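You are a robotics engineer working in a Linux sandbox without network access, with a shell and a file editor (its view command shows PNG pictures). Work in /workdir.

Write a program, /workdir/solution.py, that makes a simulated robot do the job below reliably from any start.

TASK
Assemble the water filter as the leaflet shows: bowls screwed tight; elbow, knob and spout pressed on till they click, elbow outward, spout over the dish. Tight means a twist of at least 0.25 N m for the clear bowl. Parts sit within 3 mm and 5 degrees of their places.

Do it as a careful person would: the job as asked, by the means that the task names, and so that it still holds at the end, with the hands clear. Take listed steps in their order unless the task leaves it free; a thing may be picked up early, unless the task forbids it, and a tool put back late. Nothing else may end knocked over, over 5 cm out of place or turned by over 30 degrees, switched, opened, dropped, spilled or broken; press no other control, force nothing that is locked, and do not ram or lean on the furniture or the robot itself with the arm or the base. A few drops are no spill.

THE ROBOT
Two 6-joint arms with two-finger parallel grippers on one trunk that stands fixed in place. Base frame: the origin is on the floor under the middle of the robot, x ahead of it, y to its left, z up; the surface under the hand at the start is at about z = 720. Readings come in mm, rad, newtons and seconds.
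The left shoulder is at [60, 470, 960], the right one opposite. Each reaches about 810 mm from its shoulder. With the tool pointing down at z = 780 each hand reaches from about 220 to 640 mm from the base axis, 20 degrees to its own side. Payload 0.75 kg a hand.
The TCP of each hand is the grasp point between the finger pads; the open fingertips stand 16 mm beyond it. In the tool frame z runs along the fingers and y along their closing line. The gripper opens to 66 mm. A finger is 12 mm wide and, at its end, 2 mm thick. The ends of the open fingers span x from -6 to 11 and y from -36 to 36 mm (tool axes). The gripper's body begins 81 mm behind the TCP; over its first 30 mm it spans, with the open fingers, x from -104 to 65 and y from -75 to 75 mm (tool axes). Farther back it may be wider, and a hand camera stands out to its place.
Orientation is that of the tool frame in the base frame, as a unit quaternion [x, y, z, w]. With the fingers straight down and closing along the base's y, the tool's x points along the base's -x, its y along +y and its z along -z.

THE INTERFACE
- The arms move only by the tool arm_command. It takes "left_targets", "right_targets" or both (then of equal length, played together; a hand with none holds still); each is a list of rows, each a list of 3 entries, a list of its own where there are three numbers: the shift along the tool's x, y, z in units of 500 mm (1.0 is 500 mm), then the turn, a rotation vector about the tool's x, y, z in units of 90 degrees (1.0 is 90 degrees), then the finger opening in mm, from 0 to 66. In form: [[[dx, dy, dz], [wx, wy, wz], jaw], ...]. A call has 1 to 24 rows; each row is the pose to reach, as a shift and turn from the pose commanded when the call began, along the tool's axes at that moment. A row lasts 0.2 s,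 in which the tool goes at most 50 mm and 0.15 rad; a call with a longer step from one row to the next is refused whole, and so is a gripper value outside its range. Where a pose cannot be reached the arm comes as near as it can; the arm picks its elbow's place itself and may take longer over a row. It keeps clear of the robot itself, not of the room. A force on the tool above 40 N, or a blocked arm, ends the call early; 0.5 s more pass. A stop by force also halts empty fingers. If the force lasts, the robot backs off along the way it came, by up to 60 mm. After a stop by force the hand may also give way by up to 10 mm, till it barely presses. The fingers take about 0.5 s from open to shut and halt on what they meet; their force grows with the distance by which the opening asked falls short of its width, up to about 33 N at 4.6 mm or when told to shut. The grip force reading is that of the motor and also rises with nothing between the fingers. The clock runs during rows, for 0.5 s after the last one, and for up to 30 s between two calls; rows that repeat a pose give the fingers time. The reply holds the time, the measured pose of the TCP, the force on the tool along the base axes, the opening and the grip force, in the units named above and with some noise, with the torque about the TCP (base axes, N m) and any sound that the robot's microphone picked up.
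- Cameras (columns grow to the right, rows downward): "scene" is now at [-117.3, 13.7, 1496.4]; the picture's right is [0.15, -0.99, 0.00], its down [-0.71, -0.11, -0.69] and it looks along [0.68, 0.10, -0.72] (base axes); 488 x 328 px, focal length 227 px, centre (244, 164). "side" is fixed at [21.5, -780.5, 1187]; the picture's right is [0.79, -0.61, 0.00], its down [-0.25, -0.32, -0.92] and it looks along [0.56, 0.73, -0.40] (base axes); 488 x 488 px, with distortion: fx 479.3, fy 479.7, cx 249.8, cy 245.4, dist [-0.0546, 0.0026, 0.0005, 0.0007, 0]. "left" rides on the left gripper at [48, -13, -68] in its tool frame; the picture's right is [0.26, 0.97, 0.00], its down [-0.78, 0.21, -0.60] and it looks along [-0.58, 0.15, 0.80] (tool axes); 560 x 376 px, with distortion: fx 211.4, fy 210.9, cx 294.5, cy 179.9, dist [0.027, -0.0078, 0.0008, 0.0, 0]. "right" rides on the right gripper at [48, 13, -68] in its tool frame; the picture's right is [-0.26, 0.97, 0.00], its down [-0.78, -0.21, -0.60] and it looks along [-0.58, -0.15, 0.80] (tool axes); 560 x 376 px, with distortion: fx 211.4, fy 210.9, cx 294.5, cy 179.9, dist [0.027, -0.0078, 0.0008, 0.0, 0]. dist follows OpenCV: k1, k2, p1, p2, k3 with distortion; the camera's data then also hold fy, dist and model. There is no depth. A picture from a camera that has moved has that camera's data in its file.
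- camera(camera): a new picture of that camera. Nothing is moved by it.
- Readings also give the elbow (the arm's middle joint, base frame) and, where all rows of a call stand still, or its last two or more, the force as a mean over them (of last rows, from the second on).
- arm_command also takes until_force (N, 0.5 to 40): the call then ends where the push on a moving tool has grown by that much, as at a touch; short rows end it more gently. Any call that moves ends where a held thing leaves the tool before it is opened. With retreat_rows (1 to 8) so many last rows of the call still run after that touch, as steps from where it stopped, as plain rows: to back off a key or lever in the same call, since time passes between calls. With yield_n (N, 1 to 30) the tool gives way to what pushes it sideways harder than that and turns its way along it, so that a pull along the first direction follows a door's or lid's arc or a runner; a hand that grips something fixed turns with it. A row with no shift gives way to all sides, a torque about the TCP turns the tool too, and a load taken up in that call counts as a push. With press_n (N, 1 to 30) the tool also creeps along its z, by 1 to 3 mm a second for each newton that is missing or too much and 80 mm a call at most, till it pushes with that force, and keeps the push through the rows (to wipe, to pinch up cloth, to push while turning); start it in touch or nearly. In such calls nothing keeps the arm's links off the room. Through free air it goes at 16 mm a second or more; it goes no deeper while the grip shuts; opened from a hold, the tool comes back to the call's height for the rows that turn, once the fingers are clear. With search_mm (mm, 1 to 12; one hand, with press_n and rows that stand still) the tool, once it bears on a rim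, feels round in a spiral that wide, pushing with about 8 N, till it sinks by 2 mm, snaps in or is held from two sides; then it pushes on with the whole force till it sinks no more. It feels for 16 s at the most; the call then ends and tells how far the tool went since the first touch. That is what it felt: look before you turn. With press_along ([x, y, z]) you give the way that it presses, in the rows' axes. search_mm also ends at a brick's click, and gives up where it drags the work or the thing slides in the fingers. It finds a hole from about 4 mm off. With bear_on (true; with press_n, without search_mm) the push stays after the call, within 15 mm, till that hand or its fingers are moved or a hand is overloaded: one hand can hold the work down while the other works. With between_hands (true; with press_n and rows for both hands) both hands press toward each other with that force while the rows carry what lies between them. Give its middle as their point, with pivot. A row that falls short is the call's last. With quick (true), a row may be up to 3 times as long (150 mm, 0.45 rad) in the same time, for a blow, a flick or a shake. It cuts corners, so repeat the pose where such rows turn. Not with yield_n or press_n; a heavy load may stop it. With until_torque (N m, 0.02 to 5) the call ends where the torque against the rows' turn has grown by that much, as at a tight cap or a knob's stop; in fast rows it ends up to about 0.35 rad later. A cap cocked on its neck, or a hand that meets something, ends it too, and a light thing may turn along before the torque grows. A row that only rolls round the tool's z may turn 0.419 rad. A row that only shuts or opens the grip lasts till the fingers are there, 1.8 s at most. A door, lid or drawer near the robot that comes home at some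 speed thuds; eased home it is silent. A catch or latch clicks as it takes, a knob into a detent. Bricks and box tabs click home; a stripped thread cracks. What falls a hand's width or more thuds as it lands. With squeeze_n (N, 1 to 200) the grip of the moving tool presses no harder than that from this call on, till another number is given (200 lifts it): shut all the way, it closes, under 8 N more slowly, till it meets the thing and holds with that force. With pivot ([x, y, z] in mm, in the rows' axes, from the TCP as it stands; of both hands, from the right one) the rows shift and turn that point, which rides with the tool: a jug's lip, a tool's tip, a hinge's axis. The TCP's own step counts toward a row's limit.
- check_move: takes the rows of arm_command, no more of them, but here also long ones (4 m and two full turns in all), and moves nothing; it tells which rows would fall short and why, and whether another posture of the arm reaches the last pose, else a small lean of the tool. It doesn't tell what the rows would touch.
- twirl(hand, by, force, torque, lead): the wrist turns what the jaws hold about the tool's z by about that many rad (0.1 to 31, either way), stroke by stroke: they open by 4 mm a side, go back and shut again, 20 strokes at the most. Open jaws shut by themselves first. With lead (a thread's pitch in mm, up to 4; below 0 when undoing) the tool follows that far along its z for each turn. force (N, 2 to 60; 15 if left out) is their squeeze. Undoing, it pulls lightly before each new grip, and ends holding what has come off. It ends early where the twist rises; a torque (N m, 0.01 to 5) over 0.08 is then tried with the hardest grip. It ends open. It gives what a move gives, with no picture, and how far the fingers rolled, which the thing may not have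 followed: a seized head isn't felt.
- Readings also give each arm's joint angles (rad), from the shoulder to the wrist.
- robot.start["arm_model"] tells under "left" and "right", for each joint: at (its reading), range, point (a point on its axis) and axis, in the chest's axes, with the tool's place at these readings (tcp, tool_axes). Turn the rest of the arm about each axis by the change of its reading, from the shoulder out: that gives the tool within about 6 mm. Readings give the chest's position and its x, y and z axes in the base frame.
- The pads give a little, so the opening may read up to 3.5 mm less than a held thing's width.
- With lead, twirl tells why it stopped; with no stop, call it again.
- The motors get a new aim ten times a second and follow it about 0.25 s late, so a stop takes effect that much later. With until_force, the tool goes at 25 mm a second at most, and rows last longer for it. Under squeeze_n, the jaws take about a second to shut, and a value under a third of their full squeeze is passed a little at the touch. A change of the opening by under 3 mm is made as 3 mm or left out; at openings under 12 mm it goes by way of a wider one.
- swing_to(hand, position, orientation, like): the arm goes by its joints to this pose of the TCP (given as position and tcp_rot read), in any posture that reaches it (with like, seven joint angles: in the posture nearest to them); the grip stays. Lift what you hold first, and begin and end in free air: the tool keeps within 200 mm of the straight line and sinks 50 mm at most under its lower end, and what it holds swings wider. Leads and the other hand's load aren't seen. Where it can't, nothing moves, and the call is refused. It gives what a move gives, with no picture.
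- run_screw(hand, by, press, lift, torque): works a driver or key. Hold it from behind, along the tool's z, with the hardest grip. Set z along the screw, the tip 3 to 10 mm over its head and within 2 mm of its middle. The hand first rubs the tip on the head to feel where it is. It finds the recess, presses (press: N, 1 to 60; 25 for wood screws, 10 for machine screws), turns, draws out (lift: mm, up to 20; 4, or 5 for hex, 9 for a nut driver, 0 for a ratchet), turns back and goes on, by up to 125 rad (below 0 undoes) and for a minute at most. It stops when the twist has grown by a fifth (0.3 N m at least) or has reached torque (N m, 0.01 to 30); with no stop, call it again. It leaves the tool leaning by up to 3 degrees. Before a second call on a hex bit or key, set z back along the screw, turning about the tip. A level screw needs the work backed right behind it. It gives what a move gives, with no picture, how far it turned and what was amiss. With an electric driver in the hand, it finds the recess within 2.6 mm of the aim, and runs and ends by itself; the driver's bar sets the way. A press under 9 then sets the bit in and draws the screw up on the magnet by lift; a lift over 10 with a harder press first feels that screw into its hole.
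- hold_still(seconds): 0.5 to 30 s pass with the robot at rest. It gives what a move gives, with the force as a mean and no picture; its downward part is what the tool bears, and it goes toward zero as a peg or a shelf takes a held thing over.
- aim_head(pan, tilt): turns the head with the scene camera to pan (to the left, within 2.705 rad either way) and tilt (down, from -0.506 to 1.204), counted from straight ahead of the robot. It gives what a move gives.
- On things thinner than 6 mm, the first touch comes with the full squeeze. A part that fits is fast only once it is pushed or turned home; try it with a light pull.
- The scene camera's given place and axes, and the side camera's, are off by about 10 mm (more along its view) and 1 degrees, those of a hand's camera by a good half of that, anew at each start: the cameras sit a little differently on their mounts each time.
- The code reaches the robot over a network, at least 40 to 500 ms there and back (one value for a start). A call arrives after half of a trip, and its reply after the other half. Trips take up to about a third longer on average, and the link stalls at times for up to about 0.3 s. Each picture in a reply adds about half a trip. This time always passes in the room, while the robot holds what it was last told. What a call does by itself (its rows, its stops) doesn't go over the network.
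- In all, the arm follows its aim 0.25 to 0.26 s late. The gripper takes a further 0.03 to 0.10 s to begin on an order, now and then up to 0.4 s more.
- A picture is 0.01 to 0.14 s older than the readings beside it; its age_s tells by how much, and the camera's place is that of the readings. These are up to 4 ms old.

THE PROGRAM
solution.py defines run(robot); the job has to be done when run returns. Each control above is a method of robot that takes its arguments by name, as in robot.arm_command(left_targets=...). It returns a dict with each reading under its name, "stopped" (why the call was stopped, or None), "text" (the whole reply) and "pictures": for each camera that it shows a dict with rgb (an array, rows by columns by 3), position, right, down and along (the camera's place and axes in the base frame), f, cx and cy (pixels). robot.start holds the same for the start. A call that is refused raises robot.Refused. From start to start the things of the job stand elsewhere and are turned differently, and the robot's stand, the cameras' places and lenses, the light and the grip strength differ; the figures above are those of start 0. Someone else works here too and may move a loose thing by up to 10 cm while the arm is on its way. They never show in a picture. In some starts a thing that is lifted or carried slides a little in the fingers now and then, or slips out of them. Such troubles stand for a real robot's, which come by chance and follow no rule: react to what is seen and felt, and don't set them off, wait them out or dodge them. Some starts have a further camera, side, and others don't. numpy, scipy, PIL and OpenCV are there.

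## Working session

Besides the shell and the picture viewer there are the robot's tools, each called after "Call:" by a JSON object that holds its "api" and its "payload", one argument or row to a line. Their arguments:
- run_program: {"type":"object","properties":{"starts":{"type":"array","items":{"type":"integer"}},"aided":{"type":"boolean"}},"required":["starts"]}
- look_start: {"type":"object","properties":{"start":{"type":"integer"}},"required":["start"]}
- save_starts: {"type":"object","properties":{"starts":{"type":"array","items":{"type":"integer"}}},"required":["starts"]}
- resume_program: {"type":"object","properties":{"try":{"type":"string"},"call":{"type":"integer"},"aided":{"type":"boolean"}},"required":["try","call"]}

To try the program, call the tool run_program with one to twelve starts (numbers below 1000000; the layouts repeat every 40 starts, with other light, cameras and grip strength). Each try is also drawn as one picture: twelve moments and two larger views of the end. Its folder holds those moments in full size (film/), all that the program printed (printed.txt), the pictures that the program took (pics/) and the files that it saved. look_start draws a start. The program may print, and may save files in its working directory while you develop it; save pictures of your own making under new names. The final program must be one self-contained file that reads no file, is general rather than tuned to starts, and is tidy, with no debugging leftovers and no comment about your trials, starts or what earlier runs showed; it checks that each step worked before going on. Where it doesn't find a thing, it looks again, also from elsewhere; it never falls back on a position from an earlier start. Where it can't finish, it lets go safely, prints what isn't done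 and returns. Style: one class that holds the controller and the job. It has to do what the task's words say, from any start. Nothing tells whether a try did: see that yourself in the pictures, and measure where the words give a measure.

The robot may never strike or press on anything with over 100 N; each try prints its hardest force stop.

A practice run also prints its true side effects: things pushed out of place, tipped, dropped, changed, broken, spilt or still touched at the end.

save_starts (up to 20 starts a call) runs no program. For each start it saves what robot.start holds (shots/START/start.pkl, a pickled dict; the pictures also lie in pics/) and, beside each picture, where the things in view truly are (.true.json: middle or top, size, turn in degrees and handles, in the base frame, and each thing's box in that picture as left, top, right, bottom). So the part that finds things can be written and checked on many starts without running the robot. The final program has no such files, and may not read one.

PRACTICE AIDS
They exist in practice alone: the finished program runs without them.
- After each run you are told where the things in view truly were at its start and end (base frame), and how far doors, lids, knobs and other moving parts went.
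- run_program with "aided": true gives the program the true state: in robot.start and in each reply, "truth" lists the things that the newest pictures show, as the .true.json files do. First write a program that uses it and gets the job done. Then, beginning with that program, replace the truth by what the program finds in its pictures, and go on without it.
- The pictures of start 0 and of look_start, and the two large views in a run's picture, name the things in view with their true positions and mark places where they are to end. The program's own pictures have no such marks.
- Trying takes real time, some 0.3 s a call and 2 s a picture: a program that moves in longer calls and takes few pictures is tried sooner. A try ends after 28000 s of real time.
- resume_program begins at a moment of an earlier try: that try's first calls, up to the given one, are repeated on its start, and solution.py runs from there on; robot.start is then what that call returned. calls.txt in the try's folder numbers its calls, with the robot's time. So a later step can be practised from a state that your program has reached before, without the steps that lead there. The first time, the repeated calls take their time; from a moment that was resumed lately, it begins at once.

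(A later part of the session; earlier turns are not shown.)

```bash
cd /workdir && cat dev/src/b_vis.py dev/src/d_robot.py
```

```text
# ---------------------------------------------------------------- seeing

# Log brightness, red over green, blue over green, and the spreads of brightness and hue.
COLOURS = dict(white=(0.6, 0, 0, 0.4, 0.15), shade=(-0.1, 0, 0, 0.4, 0.15), grey=(0.25, 0, 0.02, 0.6, 0.14),
               black=(-1.3, -0.05, 0, 0.5, 0.18), slate=(-0.8, -0.04, 0.04, 0.45, 0.15), chrome=(0.1, 0, 0, 1.5, 0.14),
               blue=(-0.3, -0.55, 0.5, 0.7, 0.28), red=(-0.25, 0.98, -0.1, 0.6, 0.33), orange=(-0.4, 0.5, -0.5, 0.6, 0.25),
               green=(-0.45, -0.8, -0.5, 0.6, 0.28), brass=(-0.2, 0.25, -0.9, 0.6, 0.35), wood=(-0.25, 0.35, -0.42, 0.6, 0.2),
               table=(-0.15, -0.235, -0.2, 0.5, 0.12), glass=(-0.45, -0.26, -0.11, 0.3, 0.08), finger=(-1.5, 0, 0, 0.6, 0.3))
NAMES = list(COLOURS)
TONES = np.array(list(COLOURS.values()), np.float32)
BLUR = 0.3  # Pixels by which an outline looks drawn in.


def tone(rgb):
    log = np.log(rgb + 0.08)
    return np.stack([np.log(rgb.mean(-1) + 0.02), log[..., 0] - log[..., 1], log[..., 2] - log[..., 1]], -1)


def likeness(tones, known):
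    """How like a known colour the tones are, from 0 to 1."""
    d = tones - known[..., :3]
    d = (d[..., 0] / known[..., 3]) ** 2 + (d[..., 1] ** 2 + d[..., 2] ** 2) / known[..., 4] ** 2
    return 1 / (1 + 0.5 * d + 0.25 * d * d)


def shape(rounds=(), boxes=(), tubes=(), lines=(), step=3.0):
    """The edges and solids of a thing, as short pieces of rounded creases between two faces.

    rounds: foot, axis, length, radius, bore, bevel, colours of side, end and bore, and letters
    for what shows (side, foot, top; in capitals, the bore's rim). boxes: corners, bevel, colour.
    tubes: points, radius, colour. lines: ends, outward direction, number of pieces, colour.
    """
    rows, solids = [], []

    def add(points, tangent, face_a, face_b, radius, colour_a, colour_b):
        rest = np.tile([radius, NAMES.index(colour_a), NAMES.index(colour_b)], (len(points), 1))
        rows.append(np.hstack([points] + [np.broadcast_to(v, points.shape) for v in (tangent, face_a, face_b)] + [rest]))

    def along(length):
        count = max(1, round(length / step))
        return (np.arange(count)[:, None] + 0.5) / count

    for foot, axis, length, radius, bore, bevel, colours, shows in rounds:
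        side, end, inner = (colours.split() * 3)[:3]
        foot, axis = np.array(foot, float), unit(axis)
        turn = 2 * np.pi * along(max(2 * np.pi * radius, 12 * step))
        across = unit(cross(axis, X if abs(axis[0]) < 0.9 else Y))
        out = np.cos(turn) * across + np.sin(turn) * cross(axis, across)
        solids.append(np.r_[foot, axis, length, radius, bore])
        if 's' in shows:
            add(foot + axis * length * along(length), axis, 0, 0, radius, side, side)
        for letter, centre, up in (('f', foot, -axis), ('t', foot + axis * length, axis)):
            if letter in shows:
                add(centre - up * bevel + out * (radius - bevel), cross(axis, out), up, out, bevel, end, side)
            if letter.upper() in shows:
                add(centre + out * bore, cross(axis, out), up, -out, 0, end, inner)
    for low, high, bevel, colour in boxes:
        low, size = np.add(low, bevel), np.subtract(high, low) - 2 * bevel
        for i, s, t in zip(*mesh(range(3), (0, 1), (0, 1))):
            e, f, g = np.roll(np.eye(3), -i, 0)
            if i == 2 or (t, s)[i]:
                add(low + size * (s * f + t * g + e * along(size[i] / 2)), e, f * (2 * s - 1), g * (2 * t - 1), bevel, colour, colour)
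    for points, radius, colour in tubes:
            add(a + (b - a) * along(norm(b - a)), unit(b - a), 0, 0, radius, colour, colour)
            solids.append(np.r_[a, unit(b - a), norm(b - a), radius, 0])
    for a, b, out, count, colour in lines:
        add(a + (b - a) * along(count * step), unit(b - a), out, out, 0, colour, colour)
    A = np.concatenate(rows)
    return NS(points=A[:, :3], tangent=A[:, 3:6], face_a=A[:, 6:9], face_b=A[:, 9:12], radius=A[:, 12:13],
              colour_a=A[:, 13].astype(int), colour_b=A[:, 14].astype(int), solids=np.reshape(solids, (-1, 9)),
              boxes=[(np.add(low, 0.4 * bevel), np.subtract(high, 0.4 * bevel)) for low, high, bevel, _ in boxes])


def hidden(form, eye, points, grow=-0.3):
    """Which points the solids of a shape hide from the eye."""
    ray, far = unit(points - eye), norm(points - eye)[:, None] - 0.7
    foot, axis, (length, radius, bore) = form.solids[:, :3], form.solids[:, 3:6], form.solids[:, 6:].T
    start = eye - foot
    start_z, ray_z = dot(start, axis), ray @ axis.T + 1e-9
    slope = np.maximum(1 - ray_z ** 2, 1e-9)
    middle, miss = (ray_z * start_z - ray @ start.T) / slope, dot(start, start) - start_z ** 2
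    wall, hole = (np.sqrt(np.maximum(middle ** 2 - (miss - r * r) / slope, 0))
                  for r in (radius + grow, np.maximum(bore - grow, 0) * (bore > 0)))
    ends = np.array([-grow - start_z, length + grow - start_z])[:, None] / ray_z
    enter = np.maximum(np.maximum(ends.min(0), middle - wall), 0)
    leave = np.minimum(np.minimum(ends.max(0), middle + wall), far)
    hollow = np.maximum(np.minimum(leave, middle + hole) - np.maximum(enter, middle - hole), 0)
    covered = (leave - enter - hollow > 0.05).any(1)
    for low, high in form.boxes:
        ends = np.array([low - grow - eye, high + grow - eye])[:, None] / (ray + 1e-9)
        covered |= np.minimum(ends.max(0).min(1), far[:, 0]) > np.maximum(ends.min(0).max(1), 0)
    return covered


def contour(form, eye, keep=None):
    """The outlines and the borders between colours that a shape shows to the eye."""
    view = eye - form.points
    view -= form.tangent * dot(view, form.tangent)[:, None]
    sine, view = np.minimum(form.radius / (norm(view)[:, None] + 1e-9), 1), unit(view)
    aside, count = cross(form.tangent, view) * np.sqrt(1 - sine ** 2), len(view)
    normal = np.concatenate([sine * view + aside, sine * view - aside, unit(form.face_a + form.face_b)])
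    source, facing_a, facing_b = np.arange(3 * count) % count, dot(view, form.face_a), dot(view, form.face_b)
    points = form.points[source] + normal * form.radius[source]
    out = np.concatenate([normal[:2 * count], form.face_b - form.face_a])
    colour = np.concatenate([np.where(facing_a > 0, form.colour_a, form.colour_b)] * 2 + [form.colour_a])
    if keep is None:
        shown = (dot(normal, form.face_a[source]) >= 0) & (dot(normal, form.face_b[source]) >= 0)
        shown[2 * count:] = (facing_a > 0.1) & (facing_b > 0.1) & (form.colour_a != form.colour_b)
        keep = np.flatnonzero(shown)
        keep = keep[~hidden(form, eye, points[keep])]
    return NS(points=points[keep], tangent=form.tangent[source[keep]], out=out[keep], colour=colour[keep], keep=keep)


def table_colour(rgb):
    """The mean colour of the green table in a picture, which serves as white balance."""
    pixels = rgb[::3, ::3].reshape(-1, 3).astype(np.float32) + 1
    red, blue = np.log(pixels[:, [0, 2]] / pixels[:, 1:2]).T
    green = (red + blue < -0.33) & (red < -0.1) & (red > -0.7) & (blue < -0.05) & (pixels[:, 1] > 45)
    return np.median(pixels[green], 0) if green.mean() > 0.02 else None


def camera_pose(picture):
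    return frame(np.array(picture['position'], float), picture['along'], picture['right'])


def make_view(picture, table):
    """A picture in balanced colours, with its lens and its camera's pose as the robot gives it."""
    rgb = cv2.GaussianBlur(picture['rgb'].astype(np.float32), (0, 0), 0.6) * np.float32([0.77, 1, 0.8] / table)
    return NS(rgb=rgb, focal=np.array([picture['f'], picture.get('fy', picture['f'])]),
              centre=np.array([picture['cx'], picture['cy']]) - 0.5, dist=picture.get('dist', np.zeros(5)),
              pose=camera_pose(picture), free=np.ones(rgb.shape[:2], np.uint8))


def project(view, points):
    """The pixels of points in the camera's frame."""
    depth = np.maximum(points[..., 2], 1.0)
    x, y = points[..., 0] / depth, points[..., 1] / depth
    r, (k1, k2, p1, p2, k3) = np.minimum(x * x + y * y, 4), view.dist
    gain = 1 + r * (k1 + r * (k2 + r * k3))
    return np.stack([x * gain + 2 * p1 * x * y + p2 * (r + 2 * x * x),
                     y * gain + 2 * p2 * x * y + p1 * (r + 2 * y * y)], -1) * view.focal + view.centre


def sample(image, pixels):
    pixels = pixels.astype(np.float32)
    values = cv2.remap(image, pixels.reshape(-1, *pixels.shape[-2:]), None, cv2.INTER_LINEAR)
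    return values.reshape(pixels.shape[:-1] + image.shape[2:])


def find_edges(view, form, T, reach, others=()):
    """Seeks a shape's edges within reach pixels. T and the poses of others are in the camera's frame."""
    lines = contour(form, inv(T)[:3, 3])
    points, turn = carry(T, lines.points), T[:3, :3].T
    pixels = project(view, points)
    tangent, out = (project(view, points + 0.1 * v @ turn) - pixels for v in (lines.tangent, lines.out))
    normal = unit(tangent[:, ::-1] * [1, -1])
    normal *= np.sign(dot(normal, out))[:, None]
    seen = (points[:, 2] > 15) & (pixels > 3).all(1) & (pixels < np.array(view.free.shape[::-1]) - 4).all(1)
    if seen.any():
        seen &= sample(view.free, pixels) > 0
    for other, pose in others:
        seen[seen] = ~hidden(other, inv(pose)[:3, 3], carry(inv(pose), points[seen]), 1.0)
    edges = NS(points=lines.points[seen], normal=normal[seen], at=pixels[seen], keep=lines.keep[seen],
               colour=lines.colour[seen], size=10 * norm(tangent[seen]), weight=np.zeros(seen.sum()))
    if not seen.any():
        return edges
    steps = np.arange(-reach - 2, reach + 3.0)
    probes = edges.at[:, None] + steps[:, None] * edges.normal[:, None]
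    rgb, free = sample(view.rgb, probes), sample(view.free, probes) > 0
    like, slope = likeness(tone(rgb), TONES[edges.colour][:, None]), norm(rgb[:, 2:] - rgb[:, :-2])
    before, here, after = slope[:, :-2], slope[:, 1:-1], slope[:, 2:]
    leaves_colour = np.maximum(like[:, :-4], like[:, 1:-3]) - np.minimum(like[:, 4:], like[:, 3:-1])
    mirrors = edges.colour[:, None] == NAMES.index('chrome')
    score = np.clip(3 * leaves_colour, 0.3 * mirrors, 1) * np.minimum(here / 0.25, 1)
    score *= (here >= before) & (here > after) & free[:, :-4] & free[:, 4:]
    best = np.arange(len(score)), np.argmax(score * np.exp(-0.5 * (steps[2:-2] / (0.7 * reach + 0.5)) ** 2), 1)
    fine = 0.5 * (before - after)[best] / np.minimum((before - 2 * here + after)[best], -1e-6)
    edges.weight = score[best] * (score[best] > 0.1)
    edges.at = edges.at + (steps[2:-2][best[1]] + (fine + BLUR) * (edges.weight > 0))[:, None] * edges.normal
    return edges


def misses(view, edges, T):
    """How many pixels each edge is missed by, and how a twist of the shape changes that."""
    points = carry(T, edges.points)
    pixels = project(view, points + 0.01 * np.r_[np.zeros((1, 3)), T[:3, :3].T][:, None])
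    slope = 100 * dot(edges.normal, pixels[1:] - pixels[0]).T
    return dot(edges.normal, edges.at - pixels[0]), np.c_[slope, cross(edges.points, slope)]


def fit(views, form, guess, known, reaches=(12, 8, 5, 3, 2), others=(), start=None):
    """Moves a shape till its edges lie on those in the views. known is the information on the guess."""
    T, eyes = guess if start is None else start, [inv(view.pose) for view in views]
    for reach in reaches:
        found = [find_edges(view, form, eye @ T, reach, [(f, eye @ pose) for f, pose in others])
                 for view, eye in zip(views, eyes)]
        trust = np.concatenate([edges.weight * np.minimum(edges.size / 1.5, 1) for edges in found])
        if (trust > 0).sum() < 6:
            return NS(pose=T, share=0.0, count=0, info=0 * known, edges=found)
        for scale in (0.6, 0.3, 0.25):
            miss, J = map(np.concatenate, zip(*(misses(v, e, eye @ T) for v, e, eye in zip(views, found, eyes))))
            weighted = J.T * trust / ((1 + (miss / (scale * reach)) ** 2) * (0.7 + 0.15 * reach)) ** 2
            T = T @ twist(np.linalg.solve(weighted @ J + known, weighted @ miss - known @ untwist(inv(guess) @ T)))
    hit = (trust > 0) & (np.abs(miss) < 1.2)
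    return NS(pose=T, share=hit.mean(), count=int(hit.sum()), info=weighted @ J, edges=found)


def finger_lines(width, depth):
    """For each finger its outer edge and its pad's far edge, at these depths behind the tip."""
    depth = np.asarray(depth, float)[:, None]
    outer = [8.2, width / 2 + 2.08, 16] + depth * [0.203, 0.435, -1]
    pad = [-1.5, width / 2 - 0.07, 16] + depth * [-0.363, 0.101, -1]
    return [(side, outer * [1, side, 1], pad * [1, side, 1]) for side in (1, -1)]


def finger_shape(width):
    lines = []
    for side, outer, pad in finger_lines(width, (0, 2, 45, 55)):
        lines += [(outer[1], outer[2], X, 30, 'finger'), (pad[1], pad[3], -side * Y, 30, 'finger'),
                  (pad[0] + 6.7 * X, pad[0] + 1.7 * X, Z, 10, 'finger')]
    return shape(lines=lines)


def mask_fingers(view, mount, width):
    for side, outer, pad in finger_lines(width, np.linspace(0, 56, 5)):
        knuckle = [(x, side * (width / 2 + y), z) for x, z in ((22, -40), (30, -49), (26, -58), (20, -72), (-30, -85)) for y in (8, 25)]
        for points in (np.r_[outer, pad, outer[:1] - 2 * X], np.r_[knuckle, pad[-1:]]):
            hull = cv2.convexHull(project(view, carry(inv(mount), points)).round().astype(np.int32))
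            cv2.fillConvexPoly(view.free, hull, 0)
            cv2.polylines(view.free, [hull], True, 0, 3)


# ---------------------------------------------------------------- the table as a chart

CELL, MARGIN = 4.0, 70


def chart(views, low=(100, -760), high=(940, 720)):
    """Cells on the table, and for each how far the views agree on a colour at some height over it."""
    cells = np.stack(np.meshgrid(*map(np.arange, low, high, (CELL, CELL)), indexing='ij'), -1).astype(np.float32)

    @lru_cache(3)
    def layer(height):
        seen = []
        for view in views:
            local = carry(inv(view.pose), np.dstack([cells, np.full(cells.shape[:2], TABLE + height)])).astype(np.float32)
            pixels, far = project(view, local), norm(local)
            weight = sample(view.free, pixels) * (local[..., 2] > 0.45 * far) * (400 / np.maximum(far, 250)) ** 3
            seen.append((weight > 0.03, weight[weight > 0.03], tone(sample(view.rgb, pixels)[weight > 0.03])))
        return seen

    @lru_cache(None)
    def agreement(colour, height):
        total, count = np.zeros((2,) + cells.shape[:2], np.float32)
        for where, weight, tones in layer(height):
            total[where] += weight * likeness(tones, TONES[NAMES.index(colour)])
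            count[where] += weight
        return np.pad(total / (count + 0.02), MARGIN)

    return NS(cells=cells, agreement=agreement)


def table_top(table):
    """The outline of the green table top on a chart."""
    green = table.agreement('table', 0)[MARGIN:-MARGIN, MARGIN:-MARGIN] > 0.45
    green = cv2.morphologyEx(green.astype(np.uint8), cv2.MORPH_OPEN, np.ones((9, 9), np.uint8))
< truncated lines 270-329 >
...rift=True, trend=np.zeros(6),
                 lag=LAG.copy(), lag_info=np.tile(np.diag([1, 10, 4, 100.0]), (6, 1, 1)))
        arm.mount = arm.given_mount = inv(self.read_pose(arm)) @ camera_pose(self.reply['pictures'][name])
        return arm

    # ------------------------------------------------------------ where the arms are

    def reading(self, arm, name):
        return np.array(self.reply[f'{arm.name}_{name}'], float)

    def read_pose(self, arm):
        return twist(np.r_[self.reading(arm, 'position'), Rotation.from_quat(self.reading(arm, 'tcp_rot')).as_rotvec()])

    def joints(self, arm):
        """The joint readings, from the tool's pose, which is read more finely than they are."""
        return joints_for(arm.root, self.read_pose(arm))

    def tool(self, arm, q=None, errors=None):
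        """Where the tool truly is at these joint readings, or now."""
        q, errors = self.joints(arm) if q is None else q, arm.errors if errors is None else errors
        return links(arm.root + errors[:3], q + errors[3:9])[-1] @ twist(errors[9:])

    def solve(self, arm, T):
        """The joint readings that truly give the tool poses T."""
        return joints_for(arm.root + arm.errors[:3], T @ inv(twist(arm.errors[9:]))) - arm.errors[3:9]

    # ------------------------------------------------------------ moving

    def swing(self, arm, q):
        """Goes to q through free air and thereby learns the commanded pose anew."""
        arm.aim = q + dot(arm.lag, lag_terms(q, 0))
        T = links(arm.root, arm.aim)[-1]
        self.reply = self.robot.swing_to(hand=arm.name, position=T[:3, 3].tolist(),
                                         orientation=Rotation.from_matrix(T[:3, :3]).as_quat().tolist())
        arm.adrift = False

    def bearing(self, arm):
        """Where each joint stands in its band of friction, from -1 to 1."""
        if arm.adrift:
            return arm.trend
        q = self.joints(arm)
        middle, top = (dot(arm.lag, lag_terms(q, trend)) for trend in (0, 1))
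        return np.clip((arm.aim - q - middle) / np.maximum(top - middle, 1e-3), -1, 1)

    def send(self, arm, aims, **options):
        """Commands these joint angles, one row each. Tells why the arm stopped, if it did."""
        T = links(arm.root, np.r_[[arm.aim], aims])[-1]
        steps = untwist(inv(T[:-1]) @ T[1:])
        parts = np.maximum(norm(steps[:, :3]) / 48, norm(steps[:, 3:]) / 0.14).astype(int) + 1
        aims = np.concatenate([np.linspace(a, b, n + 1)[1:] for a, b, n in zip([arm.aim, *aims], aims, parts)])
        for first in range(0, len(aims), 24):
            batch = aims[first:first + 24]
            steps = untwist(inv(links(arm.root, arm.aim)[-1]) @ links(arm.root, batch)[-1])
            rows = [[(step[:3] / 500).tolist(), (step[3:] / (np.pi / 2)).tolist(), float(arm.jaw)] for step in steps]
            self.reply = self.robot.arm_command(**{arm.name + '_targets': rows}, **options)
            arm.aim = batch[-1]
            if self.reply['stopped']:
                arm.aim, arm.adrift = self.joints(arm), True
                return self.reply['stopped']
        return None

    def follow(self, arm, path, pace=40.0, afresh=False, **options):
        """Follows a fine path of joint readings, easing in and out and making up for sag and friction.

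        Afresh, the aims come from the model of the lag alone; else they go on from the last aim.
        """
        path = np.r_[[self.joints(arm)], path]
        T = links(arm.root, path)[-1]
        steps = untwist(inv(T[:-1]) @ T[1:])
        effort = np.max([norm(steps[:, :3]) / pace, norm(steps[:, 3:]) / 0.11, np.abs(np.diff(path, axis=0)).max(1) / 0.13], 0)
        effort = np.r_[0, np.cumsum(effort + 1e-9)]
        count = int(effort[-1] + 3) if effort[-1] > 0.5 else 1
        speed = np.minimum(3, np.minimum(np.arange(count + 1), count + 1 - np.arange(count + 1)))
        rows = np.stack([np.interp(np.cumsum(speed) / speed.sum() * effort[-1], effort, q) for q in path.T], 1)
        trends = [self.bearing(arm)]
        for step in np.diff(rows, axis=0):
            trends.append(np.clip(trends[-1] + step / 0.002, -1, 1))
        terms, arm.trend = lag_terms(rows, np.array(trends)), trends[-1]
        aims = rows + dot(arm.lag, terms)
        fade = np.minimum(np.arange(count)[:, None] / 3, 1) if afresh else 0
        stopped = self.send(arm, aims[1:] + (arm.aim - aims[0]) * (1 - fade), **options)
        if afresh and count > 4 and not (stopped or arm.adrift):
            arm.lag_info += terms[-1][:, :, None] * terms[-1][:, None]
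            gain = np.linalg.solve(arm.lag_info, terms[-1][..., None])[..., 0]
            arm.lag += gain * np.clip(rows[-1] - self.joints(arm), -0.01, 0.01)[:, None]
        return stopped

    def glide(self, arm, goal, pace=15.0, **options):
        """Moves the tool straight to a pose."""
        return self.follow(arm, self.line(arm, self.tool(arm), goal), pace, **options)

    def settle(self, arm, goal, point, axis, across=0.6):
        """Brings a point that rides with the tool to its place at the goal, most exactly across the axis.

        The big joints stick and slip, above all when they turn back, so small errors are left to the wrist.
        """
        weights = np.r_[np.diag([3.0, 3, 0.7]) @ frame(np.zeros(3), axis, axis[[1, 2, 0]] + 0.1)[:3, :3].T @ np.eye(3, 6),
                        50 * np.eye(3, 6, 3)]

        def error(q):
            T = self.tool(arm, q)
            return np.concatenate([carry(goal, point) - carry(T, point), untwist(goal @ inv(T))[..., 3:]], -1)

        for attempt in range(6):
            q = self.joints(arm)
            miss, wanted = error(q), self.solve(arm, goal) - q
            free = np.abs(wanted) > np.where(wanted * self.bearing(arm) > 0, [4, 3, 6, 0, 0, 0], [8, 6, 12, 0, 0, 0]) * 1e-3
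            if norm(cross(miss[:3], axis)) < across * (1 + attempt / 5) and not free[:3].any():
                break
            J = weights @ (miss - error(q + 1e-4 * np.eye(6))).T * 1e4 * free
            if self.follow(arm, [q + 0.85 * np.linalg.solve(J.T @ J + 400 * np.eye(6), J.T @ weights @ miss)]):
                break
        miss = error(self.joints(arm))
        self.note('settled', attempt, miss * [1, 1, 1, 57, 57, 57])
        return miss

    def arrive(self, arm, goal, point, way, across=0.6):
        """Comes to a pose along a way, stopping short at first so that no joint has to turn back."""
        self.glide(arm, shift(-3.5 * way) @ goal, 8)
        return self.settle(arm, goal, point, way, across)

    def press(self, arm, force, rows=2, **options):
        """Pushes straight down with this force."""
        stopped = self.send(arm, np.tile(arm.aim, (rows, 1)), press_n=force, press_along=(-self.tool(arm)[2, :3]).tolist(), **options)
        arm.adrift = True
        return stopped

    def push_till_click(self, arm, point):
        """Pushes straight down at a point of the tool, ever harder. Tells whether something clicked.

        Each joint's aim leads by what that joint gives, so that no sideways force builds up.
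        """
        start, lead = arm.aim, -GIVE * leverage(self.joints(arm), point)
        for force in (10, 18, 24, 29, 33, 35):
            more = np.clip(force - self.reading(arm, 'wrist_force')[2], 2, 10)
            stopped = self.send(arm, arm.aim + np.minimum(np.arange(1, 6) / 3, 1)[:, None] * more * lead)
            clicked = any(sound in self.reply['text'] for sound in ('snap', 'click'))
            self.note('push', force, self.reading(arm, 'wrist_force'), self.tool(arm)[:3, 3], clicked, stopped)
            if clicked or stopped:
                break
        if not stopped:
            self.send(arm, np.linspace(arm.aim, start, 4)[1:])
        return clicked

    def twist_felt(self, arm):
        """The torque against a clockwise roll of the hand."""
        return -self.reading(arm, 'moment') @ self.read_pose(arm)[:3, 2]

    def line(self, arm, start, goal):
        """The joint readings along a straight way of the tool."""
        step = untwist(inv(start) @ goal)
        count = int(max(norm(step[:3]) / 6, norm(step[3:]) / 0.04)) + 1
        return self.solve(arm, start @ twist(np.linspace(0, 1, count + 1)[1:, None] * step))

    def set_jaw(self, arm, opening, rows=1, **options):
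        arm.jaw = opening
        self.send(arm, np.tile(arm.aim, (rows, 1)), **options)

    # ------------------------------------------------------------ looking

    def look(self, camera):
        """A new view from a hand or, with None, from the head."""
        name = camera.name if camera else 'scene'
        picture = self.robot.camera(camera=name)['pictures'][name]
        if name not in self.tables:
            self.tables[name] = table_colour(picture['rgb'])
        view = make_view(picture, self.tables[name])
        if camera:
            view.arm, view.width = camera, self.reading(camera, 'width')
            view.q = joints_for(camera.root, view.pose @ inv(camera.given_mount))
            view.tool = self.tool(camera, view.q)
            view.pose = view.tool @ camera.mount
            mask_fingers(view, camera.mount, view.width)
        return view

    def calibrate_mount(self, arm):
        """Finds the camera's true place on the hand from the outlines of the fingers."""
        views = []
        for opening in (20, 42, 66):
            self.set_jaw(arm, opening, 3)
            views.append(self.look(arm))
            views[-1].free[:], views[-1].pose = 1, np.eye(4)
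        forms, known, results = [finger_shape(view.width) for view in views], belief((5, 5, 10), 0.7), []
        for depth in (0, -14, 14):
            error = np.r_[0, 0, depth, 0, 0, 0.0]
            for reach in (45, 40, 30, 20, 14, 10, 6, 4, 3, 2):
                T, info, pull, hits = inv(arm.mount @ twist(error)), known, -known @ error, []
                for view, form in zip(views, forms):
                    edges = find_edges(view, form, T, reach)
                    miss, J = misses(view, edges, T)
                    slope = J[:, :3] @ T[:3, :3].T
                    J = -np.c_[slope, cross(carry(T, edges.points), slope)]
                    weighted = J.T * edges.weight / ((1 + (2 * miss / reach) ** 2) * (0.7 + 0.15 * reach)) ** 2
                    info, pull = info + weighted @ J, pull + weighted @ miss
                    hits += list((edges.weight > 0) & (np.abs(miss) < 1))
                error += np.linalg.solve(info, pull)
            results.append((np.mean(hits), error))
        share, error = max(results, key=lambda result: result[0])
        self.note('mount', arm.name, share, error * [1, 1, 1, 100, 100, 100])
        if share > 0.6:
            arm.mount = arm.mount @ twist(error)
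        return share > 0.6

    def sight_base(self, view, result):
        """Adds a sighting of the base and refits the errors of both arms and the base's place to all."""
        spread = 3 * np.linalg.inv(result.info + belief(50, 10)) + np.linalg.inv(belief(0.5, 0.12))
        self.sightings.append((view.arm.side, view.q, inv(view.arm.mount @ inv(view.pose) @ result.pose),
                               np.linalg.cholesky(np.linalg.inv(spread)).T))
        sides, q, seen, weights = map(np.array, zip(*self.sightings))

        def residuals(x):
            base, out = shift([x[0], x[1], TABLE]) @ spin(2, x[2]), np.zeros((len(q), 6))
            for arm, errors in zip(self.arms, x[3:].reshape(2, -1)):
                own = sides == arm.side
                if own.any():
                    out[own] = untwist(seen[own] @ inv(self.tool(arm, q[own], errors)) @ base)
            return dot(weights, out[:, None])

        x = np.r_[self.base[:2, 3], untwist(self.base)[5], self.arms[0].errors, self.arms[1].errors]
        known = np.diag(np.r_[0, 0, 0, ERROR_SPREAD ** -2, ERROR_SPREAD ** -2])
        for scale in (100, 5, 3):
            miss = residuals(x)
            J = np.stack([1e4 * (residuals(x + 1e-4 * e) - miss).ravel() for e in np.eye(len(x))], 1)
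            weighted = J.T * np.repeat(1 / (1 + dot(miss, miss) / scale ** 2), 6)
            x = x - np.linalg.solve(weighted @ J + known, weighted @ miss.ravel() + known @ x)
        self.base = shift([x[0], x[1], TABLE]) @ spin(2, x[2])
        self.arms[0].errors, self.arms[1].errors = x[3:].reshape(2, -1)
        view.pose = self.tool(view.arm, view.q) @ view.arm.mount
        return norm(residuals(x))

    def find_base(self):
        yaws = np.radians(np.arange(-30, 31, 3))
        (score, self.base), = best_of(match(chart([self.look(None)]), BASE, UPRIGHT, yaws, 1), 1)
        self.note('base', score, untwist(self.base))

    def calibrate_arm(self, arm):
        """Looks at the base from many postures, to learn how the arm's readings err."""
        targets = carry(self.base, block(0, np.arange(-90, 91, 10) + 40 * arm.side, DECK))
        good, tour = 0, self.viewpoints(arm, targets, 14)[::-1]
        while tour and good < 10:
            self.travel(arm, tour.pop(int(np.argmin(norm(tour - self.joints(arm)))) if good else -1))
            view = self.look(arm)
            if good < 3:
                starts = [self.base @ shift([x, y, 0]) for x, y in zip(*mesh((0, -30, 30) if not good else 0, (0, -24, 24, -48, 48)))]
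                result = max((fit([view], BASE.form, T, belief(15, 4), (24, 16, 10, 6, 4)) for T in starts), key=lambda r: r.count)
                result = fit([view], BASE.form, result.pose, belief(50, 10), (4, 3, 2))
            else:
                result = fit([view], BASE.form, self.base, belief(15, 4), (14, 8, 5, 3, 2))
            self.note('view', arm.name, result.share, result.count, untwist(inv(self.base) @ result.pose) * [1, 1, 1, 57, 57, 57])
            if result.share > 0.65 and result.count > 120:
                misfit = self.sight_base(view, result)
                good += 1
        if good < 5:
            raise Trouble(f'the {arm.name} camera does not make out the base')
        self.note('errors', arm.name, arm.errors * np.repeat([1, 57, 57, 1, 57], 3), misfit, self.base[:3, 3])

    def overview(self, arm):
        """Views of this arm's half of the table from high above."""
        views, arm.jaw = [], 66.0
        for x, y, z, heading, tilt in LOOKOUTS:
            self.travel(arm, self.solve(arm, pointing([x, y * arm.side, z], heading * arm.side, tilt)))
            views.append(self.look(arm))
        return views

    def calibrate(self):
        for arm in self.arms:
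            self.swing(arm, arm.home)
        self.find_base()
        self.unseen = [(UNSEEN, self.base)]
        views = []
        for arm in self.arms:
            self.calibrate_mount(arm)
            self.calibrate_arm(arm)
            views += self.overview(arm)
        for view in views:
            view.pose = self.tool(view.arm, view.q) @ view.arm.mount
        return views

    def note(self, *words, **extra):
        pass
```

```bash
cd /workdir && sed -n 265,310p dev/src/b_vis.py; sed -n 1,22p dev/src/d_robot.py; cat dev/src/e_find.py
```

```text
def table_top(table):
    """The outline of the green table top on a chart."""
    green = table.agreement('table', 0)[MARGIN:-MARGIN, MARGIN:-MARGIN] > 0.45
    green = cv2.morphologyEx(green.astype(np.uint8), cv2.MORPH_OPEN, np.ones((9, 9), np.uint8))
    return cv2.boxPoints(cv2.minAreaRect(table.cells[green > 0]))


def inside(outline, places):
    """How far places lie within a rectangle."""
    inward = unit(np.roll(outline, -1, 0) - outline)
    return dot(places[..., None, :2] - outline, inward).min(-1)


def match(table, kind, rest, yaws, count, outline=None):
    """The poses, with their scores, at which a thing's probes (colour, weight, points) best find their colours.

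    Each eighth of a turn gives its own best places, so that a thing's look-alike turns are all tried.
    """
    rows, columns = table.cells.shape[:2]
    rest, scores = shift(-carry(rest, kind.middle) * [1, 1, 0]) @ rest, np.zeros((len(yaws), rows, columns), np.float32)
    spots = [(2 * round(z / 2) if z < 12 else 6 * round(z / 6), x, y, colour, weight / len(points))
             for colour, weight, points in kind.probes for x, y, z in carry(rest, points)]
    for height, x, y, colour, weight in sorted(spots):
        seen = weight * table.agreement(colour, max(height, 0))
        for score, (i, j) in zip(scores, (carry(spin(2, yaws), [x, y, 0])[:, :2] / CELL + MARGIN).round().astype(int)):
            score += seen[i:i + rows, j:j + columns]
    if outline is not None:
        scores *= inside(outline, table.cells) > 5
    found = []
    for sector in np.array_split(np.arange(len(yaws)), min(8, len(yaws))):
        score, yaw = scores[sector].max(0), yaws[sector][scores[sector].argmax(0)]
        peaks = np.argwhere((score == cv2.dilate(score, np.ones((11, 11), np.uint8))) & (score > 0.15))
        for i, j in peaks[np.argsort(-score[tuple(peaks.T)])[:count]]:
            found.append((score[i, j], shift([*table.cells[i, j], TABLE]) @ spin(2, yaw[i, j]) @ rest))
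    return found


def best_of(found, count):
    return sorted(found, key=lambda entry: -entry[0])[:count]


def visibility(view, points):
    """The share of the points that lie in the free part of a view."""
    local = carry(inv(view.pose), points)
    return np.mean(sample(view.free, project(view, local)) * (local[:, 2] > 0.45 * norm(local)))


class Trouble(Exception):
    """A step did not work out."""


class FilterAssembly:
    """The controller of the two arms and the job that they do."""

    def __init__(self, robot):
        self.robot, self.reply = robot, robot.start
        self.arms = [self.new_arm(name, side) for name, side in SIDES.items()]
        self.tables, self.sightings, self.base, self.things, self.unseen = {}, [], None, [], []
        self.table = None
        self.random = np.random.default_rng(0)

    def new_arm(self, name, side):
        arm = NS(name=name, side=side, root=np.array([60, 470 * side, 960.0]), errors=np.zeros(15), jaw=66.0, load=None,
                 home=np.array([0.15 * side, -0.25, 1.95, 0, 1.35, 0]), aim=None, adrift=True, trend=np.zeros(6),
                 lag=LAG.copy(), lag_info=np.tile(np.diag([1, 10, 4, 100.0]), (6, 1, 1)))
        arm.mount = arm.given_mount = inv(self.read_pose(arm)) @ camera_pose(self.reply['pictures'][name])
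        return arm

    # ------------------------------------------------------------ finding things

    def named(self, name):
        return [thing for thing in self.things if thing.name == name]

    @staticmethod
    def nearest_views(views, room, pose, count=4):
        """The views that show most of a thing, from closest by."""
        points = carry(pose, room.balls[:, :3])
        worth = [visibility(view, points) ** 2 / norm(view.pose[:3, 3] - points.mean(0)) for view in views]
        return [views[i] for i in np.argsort(worth)[::-1][:count] if worth[i] > 0] or views[:1]

    def may_rest(self, thing, pose, slack):
        """Whether this place is not taken by anything else."""
        kind = thing.kind
        for other in self.things:
            if other is not thing and other.pose is not None:
                apart = 100 if {thing.name, other.name} == {'rack', 'stand'} else 25 * (other.name == thing.name)
                if norm(carry(other.pose, other.kind.middle) - carry(pose, kind.middle)) < apart:
                    return False
        cores = [foot + axis * length / 2 for foot, axis, length, _, bore in kind.room.rounds if not bore]
        points = carry(pose, np.vstack([kind.room.balls[:, :3], kind.probes[0][2]] + cores))
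        points[:, 2] = np.maximum(points[:, 2], TABLE)
        return self.gaps(points, 0, self.obstacles([thing])).min() > -slack

    def candidates(self, thing, views, table, count):
        """Fits of a thing at its likeliest places, the best first."""
        kind, found, results = thing.kind, [], []
        for rest in kind.rests:
            step = 360 if kind.symmetric and rest[2, 2] > 0.9 else 4 if np.ptp(kind.room.balls[:, :3]) > 130 else 15
            spots = match(table, kind, rest, np.radians(np.arange(0, 360, step)), 4 + count, self.table)
            found += best_of([(score, pose) for score, pose in best_of(spots, 32) if self.may_rest(thing, pose, 10)], 2 + 4 * count)
        found = best_of(found, 6 + 6 * count)
        if thing.name == 'spout':
            found += [(0.6, stand.pose @ ON_STAND) for stand in self.named('stand') if stand.pose is not None]
        for score, pose in found:
            near = self.nearest_views(views, kind.room, pose)
            result = self.refit(near, thing, pose, reaches=(7, 5, 3, 2))
            result = self.refit(near, thing, result.pose, reaches=(4, 3, 2))
            result.probed = score
            result.worth = result.count / (result.count / max(result.share, 0.01) + 15) + 0.5 * score
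            results.append(result)
        return sorted(results, key=lambda result: -result.worth)

    def locate(self, things, views, table):
        """Seeks these things on a chart of the views. Those not found are left without a pose."""
        for thing in things:
            thing.pose = None
        for name in KINDS:
            wanted = [thing for thing in things if thing.name == name]
            for result in self.candidates(wanted[0], views, table, len(wanted)) if wanted else ():
                if wanted and result.share > 0.42 and result.worth > 0.68 and self.may_rest(wanted[0], result.pose, 5):
                    self.note('found', name, result.worth, result.probed, result.share, untwist(result.pose))
                    wanted.pop(0).pose = result.pose

    def viewpoints(self, arm, targets, count, away=(170, 260)):
        """Free and widely differing postures from which the hand's camera sees these targets."""
        targets = targets[self.random.integers(len(targets), size=900)]
        heading, tilt, roll, away = self.random.uniform((-1.0, -0.1, -1.2, away[0]), (1.0, 0.7, 1.2, away[1]), (900, 4)).T
        heading += np.arctan2(*(targets - arm.root).T[1::-1])
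        q = self.solve(arm, pointing(targets, heading, tilt, roll) @ shift(away[:, None] * -Z))
        q = q[((q > LOW + 0.1) & (q < HIGH - 0.1)).all(1) & (np.abs(q[:, 5]) < 1.9)]
        q = q[(self.clearance(arm, q, self.swept_balls(arm), self.obstacles() + self.unseen) > 20) & (self.tool(arm, q)[:, 2, 3] > TABLE + 140)]
        tour = [q[np.argmin(norm(q - np.median(q, 0)))]] if len(q) else []
        while 0 < len(tour) < count:
            tour.append(q[np.argmax(norm((q[:, None] - tour) * [3, 2, 2, 1, 1.5, 0.7]).min(1))])
        return tour

    def views_of(self, place, count, scatter=0.0, away=(170, 260)):
        """Views of a place by the hand on its side."""
        arm = min(self.arms, key=lambda arm: norm(arm.root - place))
        arm.jaw, views = 66.0, []
        for q in self.viewpoints(arm, place + circle(scatter, 0), count, away):
            self.travel(arm, q)
            views.append(self.look(arm))
        return views

    def survey(self, things, views=None):
        """Seeks these things on the whole table."""
        for _ in range(3):
            views = views or [view for arm in self.arms for view in self.overview(arm)]
            table = chart(views)
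            self.table = table_top(table) if self.table is None else self.table
            self.locate(things, views, table)
            things, views = [thing for thing in things if thing.pose is None], None
            if not things:
                return
        raise Trouble(f'the {things[0].name} is nowhere to be seen')

    def seek(self, thing):
        """Finds a thing again that is no longer where it was, close by or else anywhere."""
        if thing.pose is not None:
            place = np.r_[carry(thing.pose, thing.kind.middle)[:2], TABLE + 20]
            views = self.views_of(place, 4, 50, (200, 280))
            self.locate([thing], views, chart(views, place[:2] - 240, place[:2] + 240))
        if thing.pose is None:
            self.survey([thing])
```

```bash
cd /workdir && cat dev/src/f_plan.py
```

```text
    # ------------------------------------------------------------ planning

    def obstacles(self, without=()):
        """The room and pose of all that stands about."""
        things = [(thing.kind.room, thing.pose) for thing in self.things
                  if thing.pose is not None and not any(thing is other for other in without)]
        return [(BASE.room, self.base), (BENCH, np.eye(4))] + things

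    @staticmethod
    def gaps(points, radii, obstacles):
        """The gap between each ball and the nearest obstacle, up to 30 mm."""
        gap = np.minimum(points[..., 2] - TABLE - radii, 30)
        radii, (x, y, z) = np.broadcast_to(radii, gap.shape), np.moveaxis(points, -1, 0).copy()
        reach = radii + 30
        for room, pose in obstacles:
            corners, pad = carry(pose, room.balls[:, :3]), room.balls[:, 3].max() + 2
            low, high = corners.min(0) - pad, corners.max(0) + pad
            near = (z - reach < high[2]) & (y + reach > low[1]) & (y - reach < high[1]) & (x + reach > low[0]) & (x - reach < high[0])
            if near.any():
                gap[near] = np.minimum(gap[near], distance(room, carry(inv(pose), points[near])) - radii[near])
        return gap

    def clearance(self, arm, q, balls, obstacles):
        """The least gap around the forearm and the balls that ride with the tool, for each posture."""
        frames = links(arm.root + arm.errors[:3], q + arm.errors[3:9])
        points = np.concatenate([carry(frames[-1], balls[:, :3]), carry(frames[2], np.outer((-50, -110, -170), Z))], -2)
        return self.gaps(points, np.r_[balls[:, 3], 40, 40, 40], obstacles).min(-1)

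    def swept_balls(self, arm):
        balls = hand_balls(arm.side, min(arm.jaw, 66) if arm.load is None else arm.load.width)
        if arm.load is None:
            return balls
        load = arm.load.thing.kind.room.balls
        return np.r_[balls, np.c_[carry(arm.load.pose, load[:, :3]), load[:, 3]]]

    @staticmethod
    def strain(q):
        """A cost that grows as a posture nears the arm's limits."""
        room = np.minimum(q - LOW, HIGH - q)
        cost = (np.maximum(1 - room / [0.3, 0.2, 0.45, 0.4, 0.35, 0.8], 0) ** 2).sum(-1)
        return np.where(room.min(-1) > 0, 2 * cost + 0.03 * (q[..., 3] ** 2 + q[..., 5] ** 2), np.inf)

    def route(self, arm, goal):
        """A fine path in joint space that keeps clear of everything, through random waypoints if need be.

        Away from its ends it stays above the loose parts, since any of them may have been moved.
        """
        ends, balls = np.array([self.joints(arm), goal]), self.swept_balls(arm)
        obstacles, lever = self.obstacles([arm.load.thing] if arm.load else []) + self.unseen, [600, 600, 500, 200, 280, 110]

        def room(q):
            height = (carry(self.tool(arm, q), balls[:, :3])[..., 2] - balls[:, 3]).min(-1) - TABLE
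            return np.c_[self.clearance(arm, q, balls, obstacles), height]

        spread = self.random.uniform([-0.2, -0.6, -0.35, -0.2, -0.35, -0.2], [0.2, 0, 0.35, 0.2, 0.35, 0.2], (80, 6))
        share = np.clip(self.random.uniform(-0.7, 1.7, (80, 1)), 0, 1)
        nodes = ends[0] + share * (ends[1] - ends[0]) + spread * self.random.uniform(0.2, 1, (80, 1))
        rises = np.arange(1, 7)[:, None, None]
        raised = [ends + rises * [0, -0.08, 0, 0, 0.04, 0], self.solve(arm, shift(rises * 30 * Z) @ self.tool(arm, ends))]
        nodes = np.clip(np.r_[np.reshape(raised, (-1, 6)), nodes], LOW, HIGH)
        nodes, at_ends = np.r_[ends, [arm.home], nodes[(room(nodes) > [20, 115]).all(1)]], room(ends) - [1, 8]
        for widening in np.array([(0.1, 0.45), (0.05, 0.2), (0.02, 0.05)]):
            lengths, checked = norm((nodes[:, None] - nodes) * lever) + 60, set()

            def is_free(leg, path):
                away = norm((path[:, None] - ends) * lever)[..., None]
                if leg in checked or (room(path) >= np.minimum((at_ends + away * widening).min(1), [18, 110])).all():
                    checked.add(leg)
                    return True
                lengths[leg] = lengths[leg[::-1]] = 0
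                return False

            for _ in range(250):
                total, before = dijkstra(lengths, indices=1, return_predecessors=True)
                if not np.isfinite(total[0]):
                    break
                stops = [0]
                while stops[-1] != 1:
                    stops.append(before[stops[-1]])
                legs = {leg: np.linspace(*nodes[list(leg)], int(lengths[leg] / 12)) for leg in zip(stops, stops[1:])}
                if all(map(is_free, legs, legs.values())):
                    return np.concatenate(list(legs.values()))
        raise Trouble('there is no free way for the arm')

    def travel(self, arm, goal):
        """Goes to a posture through free air, the other arm out of the way."""
        for other in self.arms:
            if other is not arm and norm(self.joints(other) - other.home) > 0.15:
                self.follow(other, self.route(other, other.home), afresh=not other.adrift)
                self.swing(other, other.home)
        if self.follow(arm, self.route(arm, goal), 30 if arm.load else 42, afresh=not arm.adrift):
            raise Trouble('the arm met something on its way')

    def handling_costs(self, arm, thing, poses, rise, others):
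        """For each pose of a thing and each hold on it, a cost and the tool's pose. A round thing is held from its best side."""
        kind = thing.kind
        T = poses[:, None, None] @ spin(2, AROUND if kind.symmetric else [0.0]) @ kind.holds[:, None]
        q = self.solve(arm, np.stack([T, T @ shift(-STAND_OFF / 2 * Z), T @ shift(-STAND_OFF * Z), shift(rise * Z) @ T]))
        cost = self.strain(q).max(0) + np.where(np.abs(q - q[0]).max((0, -1)) > 1.0, np.inf, 0) + 0.6 * (1 + T[..., 2, 2])
        cost += (self.self_collisions(arm, kind) + kind.penalties / 2)[:, None]
        for width in np.unique(kind.widths):
            balls = hand_balls(arm.side, opening_for(width))
            for stage in range(4):
                live = np.argwhere(np.isfinite(cost) & (kind.widths[:, None] == width))
                for batch in (tuple(live[first:first + 2000].T) for first in range(0, len(live), 2000)):
                    gap = self.clearance(arm, q[stage][batch], balls, others)
                    cost[batch] += np.where(gap < 1.2, np.inf, (stage == 0) * 3 / np.maximum(gap, 1))
        return cost.min(2), np.take_along_axis(T, cost.argmin(2)[..., None, None, None], 2)[:, :, 0]

    @staticmethod
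    def self_collisions(arm, kind):
        """Infinite for the holds in which the open hand would touch the thing itself."""
        balls = np.array([hand_balls(arm.side, opening_for(width)) for width in kind.widths])
        gaps = [distance(kind.room, carry(kind.holds @ shift(-back * Z), balls[..., :3])) - balls[..., 3] for back in (0, 15, 30)]
        return np.where(np.min(gaps, (0, 2)) < 2, np.inf, 0)

    def stopovers(self, thing, seat, others):
        """Poses in which a thing can be set down to be taken anew, at roomy places that both hands reach well."""
        kind = thing.kind
        places = block(np.arange(200, 700, 12.0), np.arange(-500, 500, 12.0), TABLE + 3)
        room = np.min([distance(other, carry(inv(pose), places)) for other, pose in others] + [inside(self.table, places) - 12], 0)
        room[room < np.abs(kind.room.balls[:, 1]).max() + 16] = -np.inf
        away, sites = np.array([norm(places - arm.root) for arm in self.arms]), []
        near = np.abs(away.min(0) - 500) + norm(places - thing.pose[:3, 3]) / 4
        for cost in 6 * [away.max(0), near]:
            best = np.argmin(cost - 3 * np.minimum(room, 100 if cost is near else 60))
            if room[best] > 0:
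                sites.append(places[best] - 3 * Z)
                room[norm(places - places[best]) < 70] = -np.inf
        poses = [np.zeros((0, 4, 4))]
        for rest in kind.rests[:2 if thing.name == 'spout' else 3]:
            upright = rest[2, 2] > 0.9
            if upright or abs(thing.pose[2, 2]) < 0.5 and (kind.symmetric or rest[2, 1] * thing.pose[2, 1] > 0):
                yaws = spin(2, [0.0] if upright and kind.symmetric else AROUND[::2])
                poses += [shift(site) @ yaws @ shift(-carry(rest, kind.middle) * [1, 1, 0]) @ rest for site in sites[:12 if len(yaws) == 1 else 7]]
        poses = np.concatenate(poses)
        points = carry(poses, kind.room.balls[:, :3])
        free = (self.gaps(points + 20 * Z, 16, [(other, shift(20 * Z) @ pose) for other, pose in others]) > 0) & (inside(self.table, points) > 20)
        return np.r_[poses[free.all(1)], self.base @ seat @ spin(2, AROUND[2::2] if thing.name == 'spout' else AROUND[:0])]

    def plan(self, thing, seat, later=None, early=False):
        """The next move of a thing toward its seat: the arm, the hold, and where it is taken and put.

        later holds the obstacles as they will be at the thing's turn. An early move is made before they are there.
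        """
        kind, now = thing.kind, self.obstacles([thing])
        later, balls = later or now, kind.room.balls

        def options(poses, rise, others):
            return [np.stack(part) for part in zip(*(self.handling_costs(arm, thing, poses, rise, others) for arm in self.arms))]

        sunk = max(TABLE - (carry(thing.pose, balls[:, :3])[:, 2] - balls[:, 3]).min(), 0)
        poses = np.array([shift(sunk * Z) @ thing.pose, shift(kind.drop * Z) @ self.base @ seat])
        take, take_at = options(poses[:1], self.lift_for(thing), now if early else later)
        put, put_at = options(poses[1:], kind.rise - kind.drop, later)
        for arm, cost in zip(self.arms, put):
            _, y, z = carry(inv(arm.mount) @ inv(kind.holds), np.zeros(3)).T
            cost += 4 * np.clip((np.abs(y) / np.maximum(z, 1) - 0.45) / 0.3, 0, 1)
        costs = first = np.concatenate([take, put + (np.inf if early else 0)], 1)
        if (early or (take + put).min() > REGRASP + 1.5) and thing.name != 'ring':
            poses = np.r_[poses, self.stopovers(thing, seat, now + later if early else later)]
            via, via_at = options(poses[2:], LIFT, later)
            costs = np.concatenate([take + np.inf, put, via], 1)
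            via, via_at = options(poses[2:], LIFT, now) if early else (via, via_at)
            first, put_at = np.concatenate([first, via], 1), np.concatenate([put_at, via_at], 1)
        legs = np.array([(take + first).min((0, 2))] + [(costs[:, i, None] + costs).min((0, 2)) for i in range(1, len(poses))]) + REGRASP
        total, before = dijkstra(np.where(np.isfinite(legs), legs, 0).T, indices=1, return_predecessors=True)
        if not np.isfinite(total[0]):
            return NS(cost=np.inf)
        to = before[0]
        side, hold = np.unravel_index((take[:, 0] + first[:, to]).argmin(), take[:, 0].shape)
        return NS(cost=total[0] - REGRASP, thing=thing, arm=self.arms[side], width=kind.widths[hold], seat=seat, grip=inv(poses[0]) @ take_at[side, 0, hold],
                  put=put_at[side, to - 1, hold], stopover=None if to == 1 else poses[to],
                  on_base=norm(poses[to, :2, 3] - poses[1, :2, 3]) < 1, leg=legs[0, to] - REGRASP)

    def lift_for(self, thing):
        """How far a thing has to go straight up to be clear."""
        return max(thing.kind.rise, LIFT) if distance(BASE.room, (inv(self.base) @ thing.pose)[:3, 3]) < 8 else LIFT

    def stroke_for(self, bowl):
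        """The arm and the tool's poses, seen from the seat, for a long stroke round a bowl with the hand as upright as can be."""
        tilts, options = np.radians(np.arange(-35, 36, 7)), []
        T = spin(2, -np.radians(np.arange(0, 500, 10))) @ (pointing(80 * Z, 0, tilts) @ shift(-8 * Z))[:, None]
        for arm in self.arms:
            q = self.solve(arm, shift(np.outer((0, 35), Z))[:, None, None] @ self.base @ bowl.seat @ T)
            gap = self.clearance(arm, q, hand_balls(arm.side, 66), self.obstacles([bowl])).min(0)
            cost = self.strain(q).max(0) + 4 * np.abs(tilts)[:, None] + np.where(gap < 4, np.inf, 3 / np.maximum(gap, 1))
            for count in (14, 11, 8, 5):
                worst = np.lib.stride_tricks.sliding_window_view(cost, count, 1).max(-1) + 10 / count
                tilt, first = np.unravel_index(worst.argmin(), worst.shape)
                options.append((worst.min(), arm, T[tilt, first:first + count]))
        cost, arm, stroke = min(options, key=lambda option: option[0])
        if not np.isfinite(cost):
            raise Trouble('no hand can turn the bowl')
        self.note('stroke', arm.name, cost, len(stroke), np.degrees(angle(stroke[0, :3, 2], -Z)))
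        return arm, stroke
```

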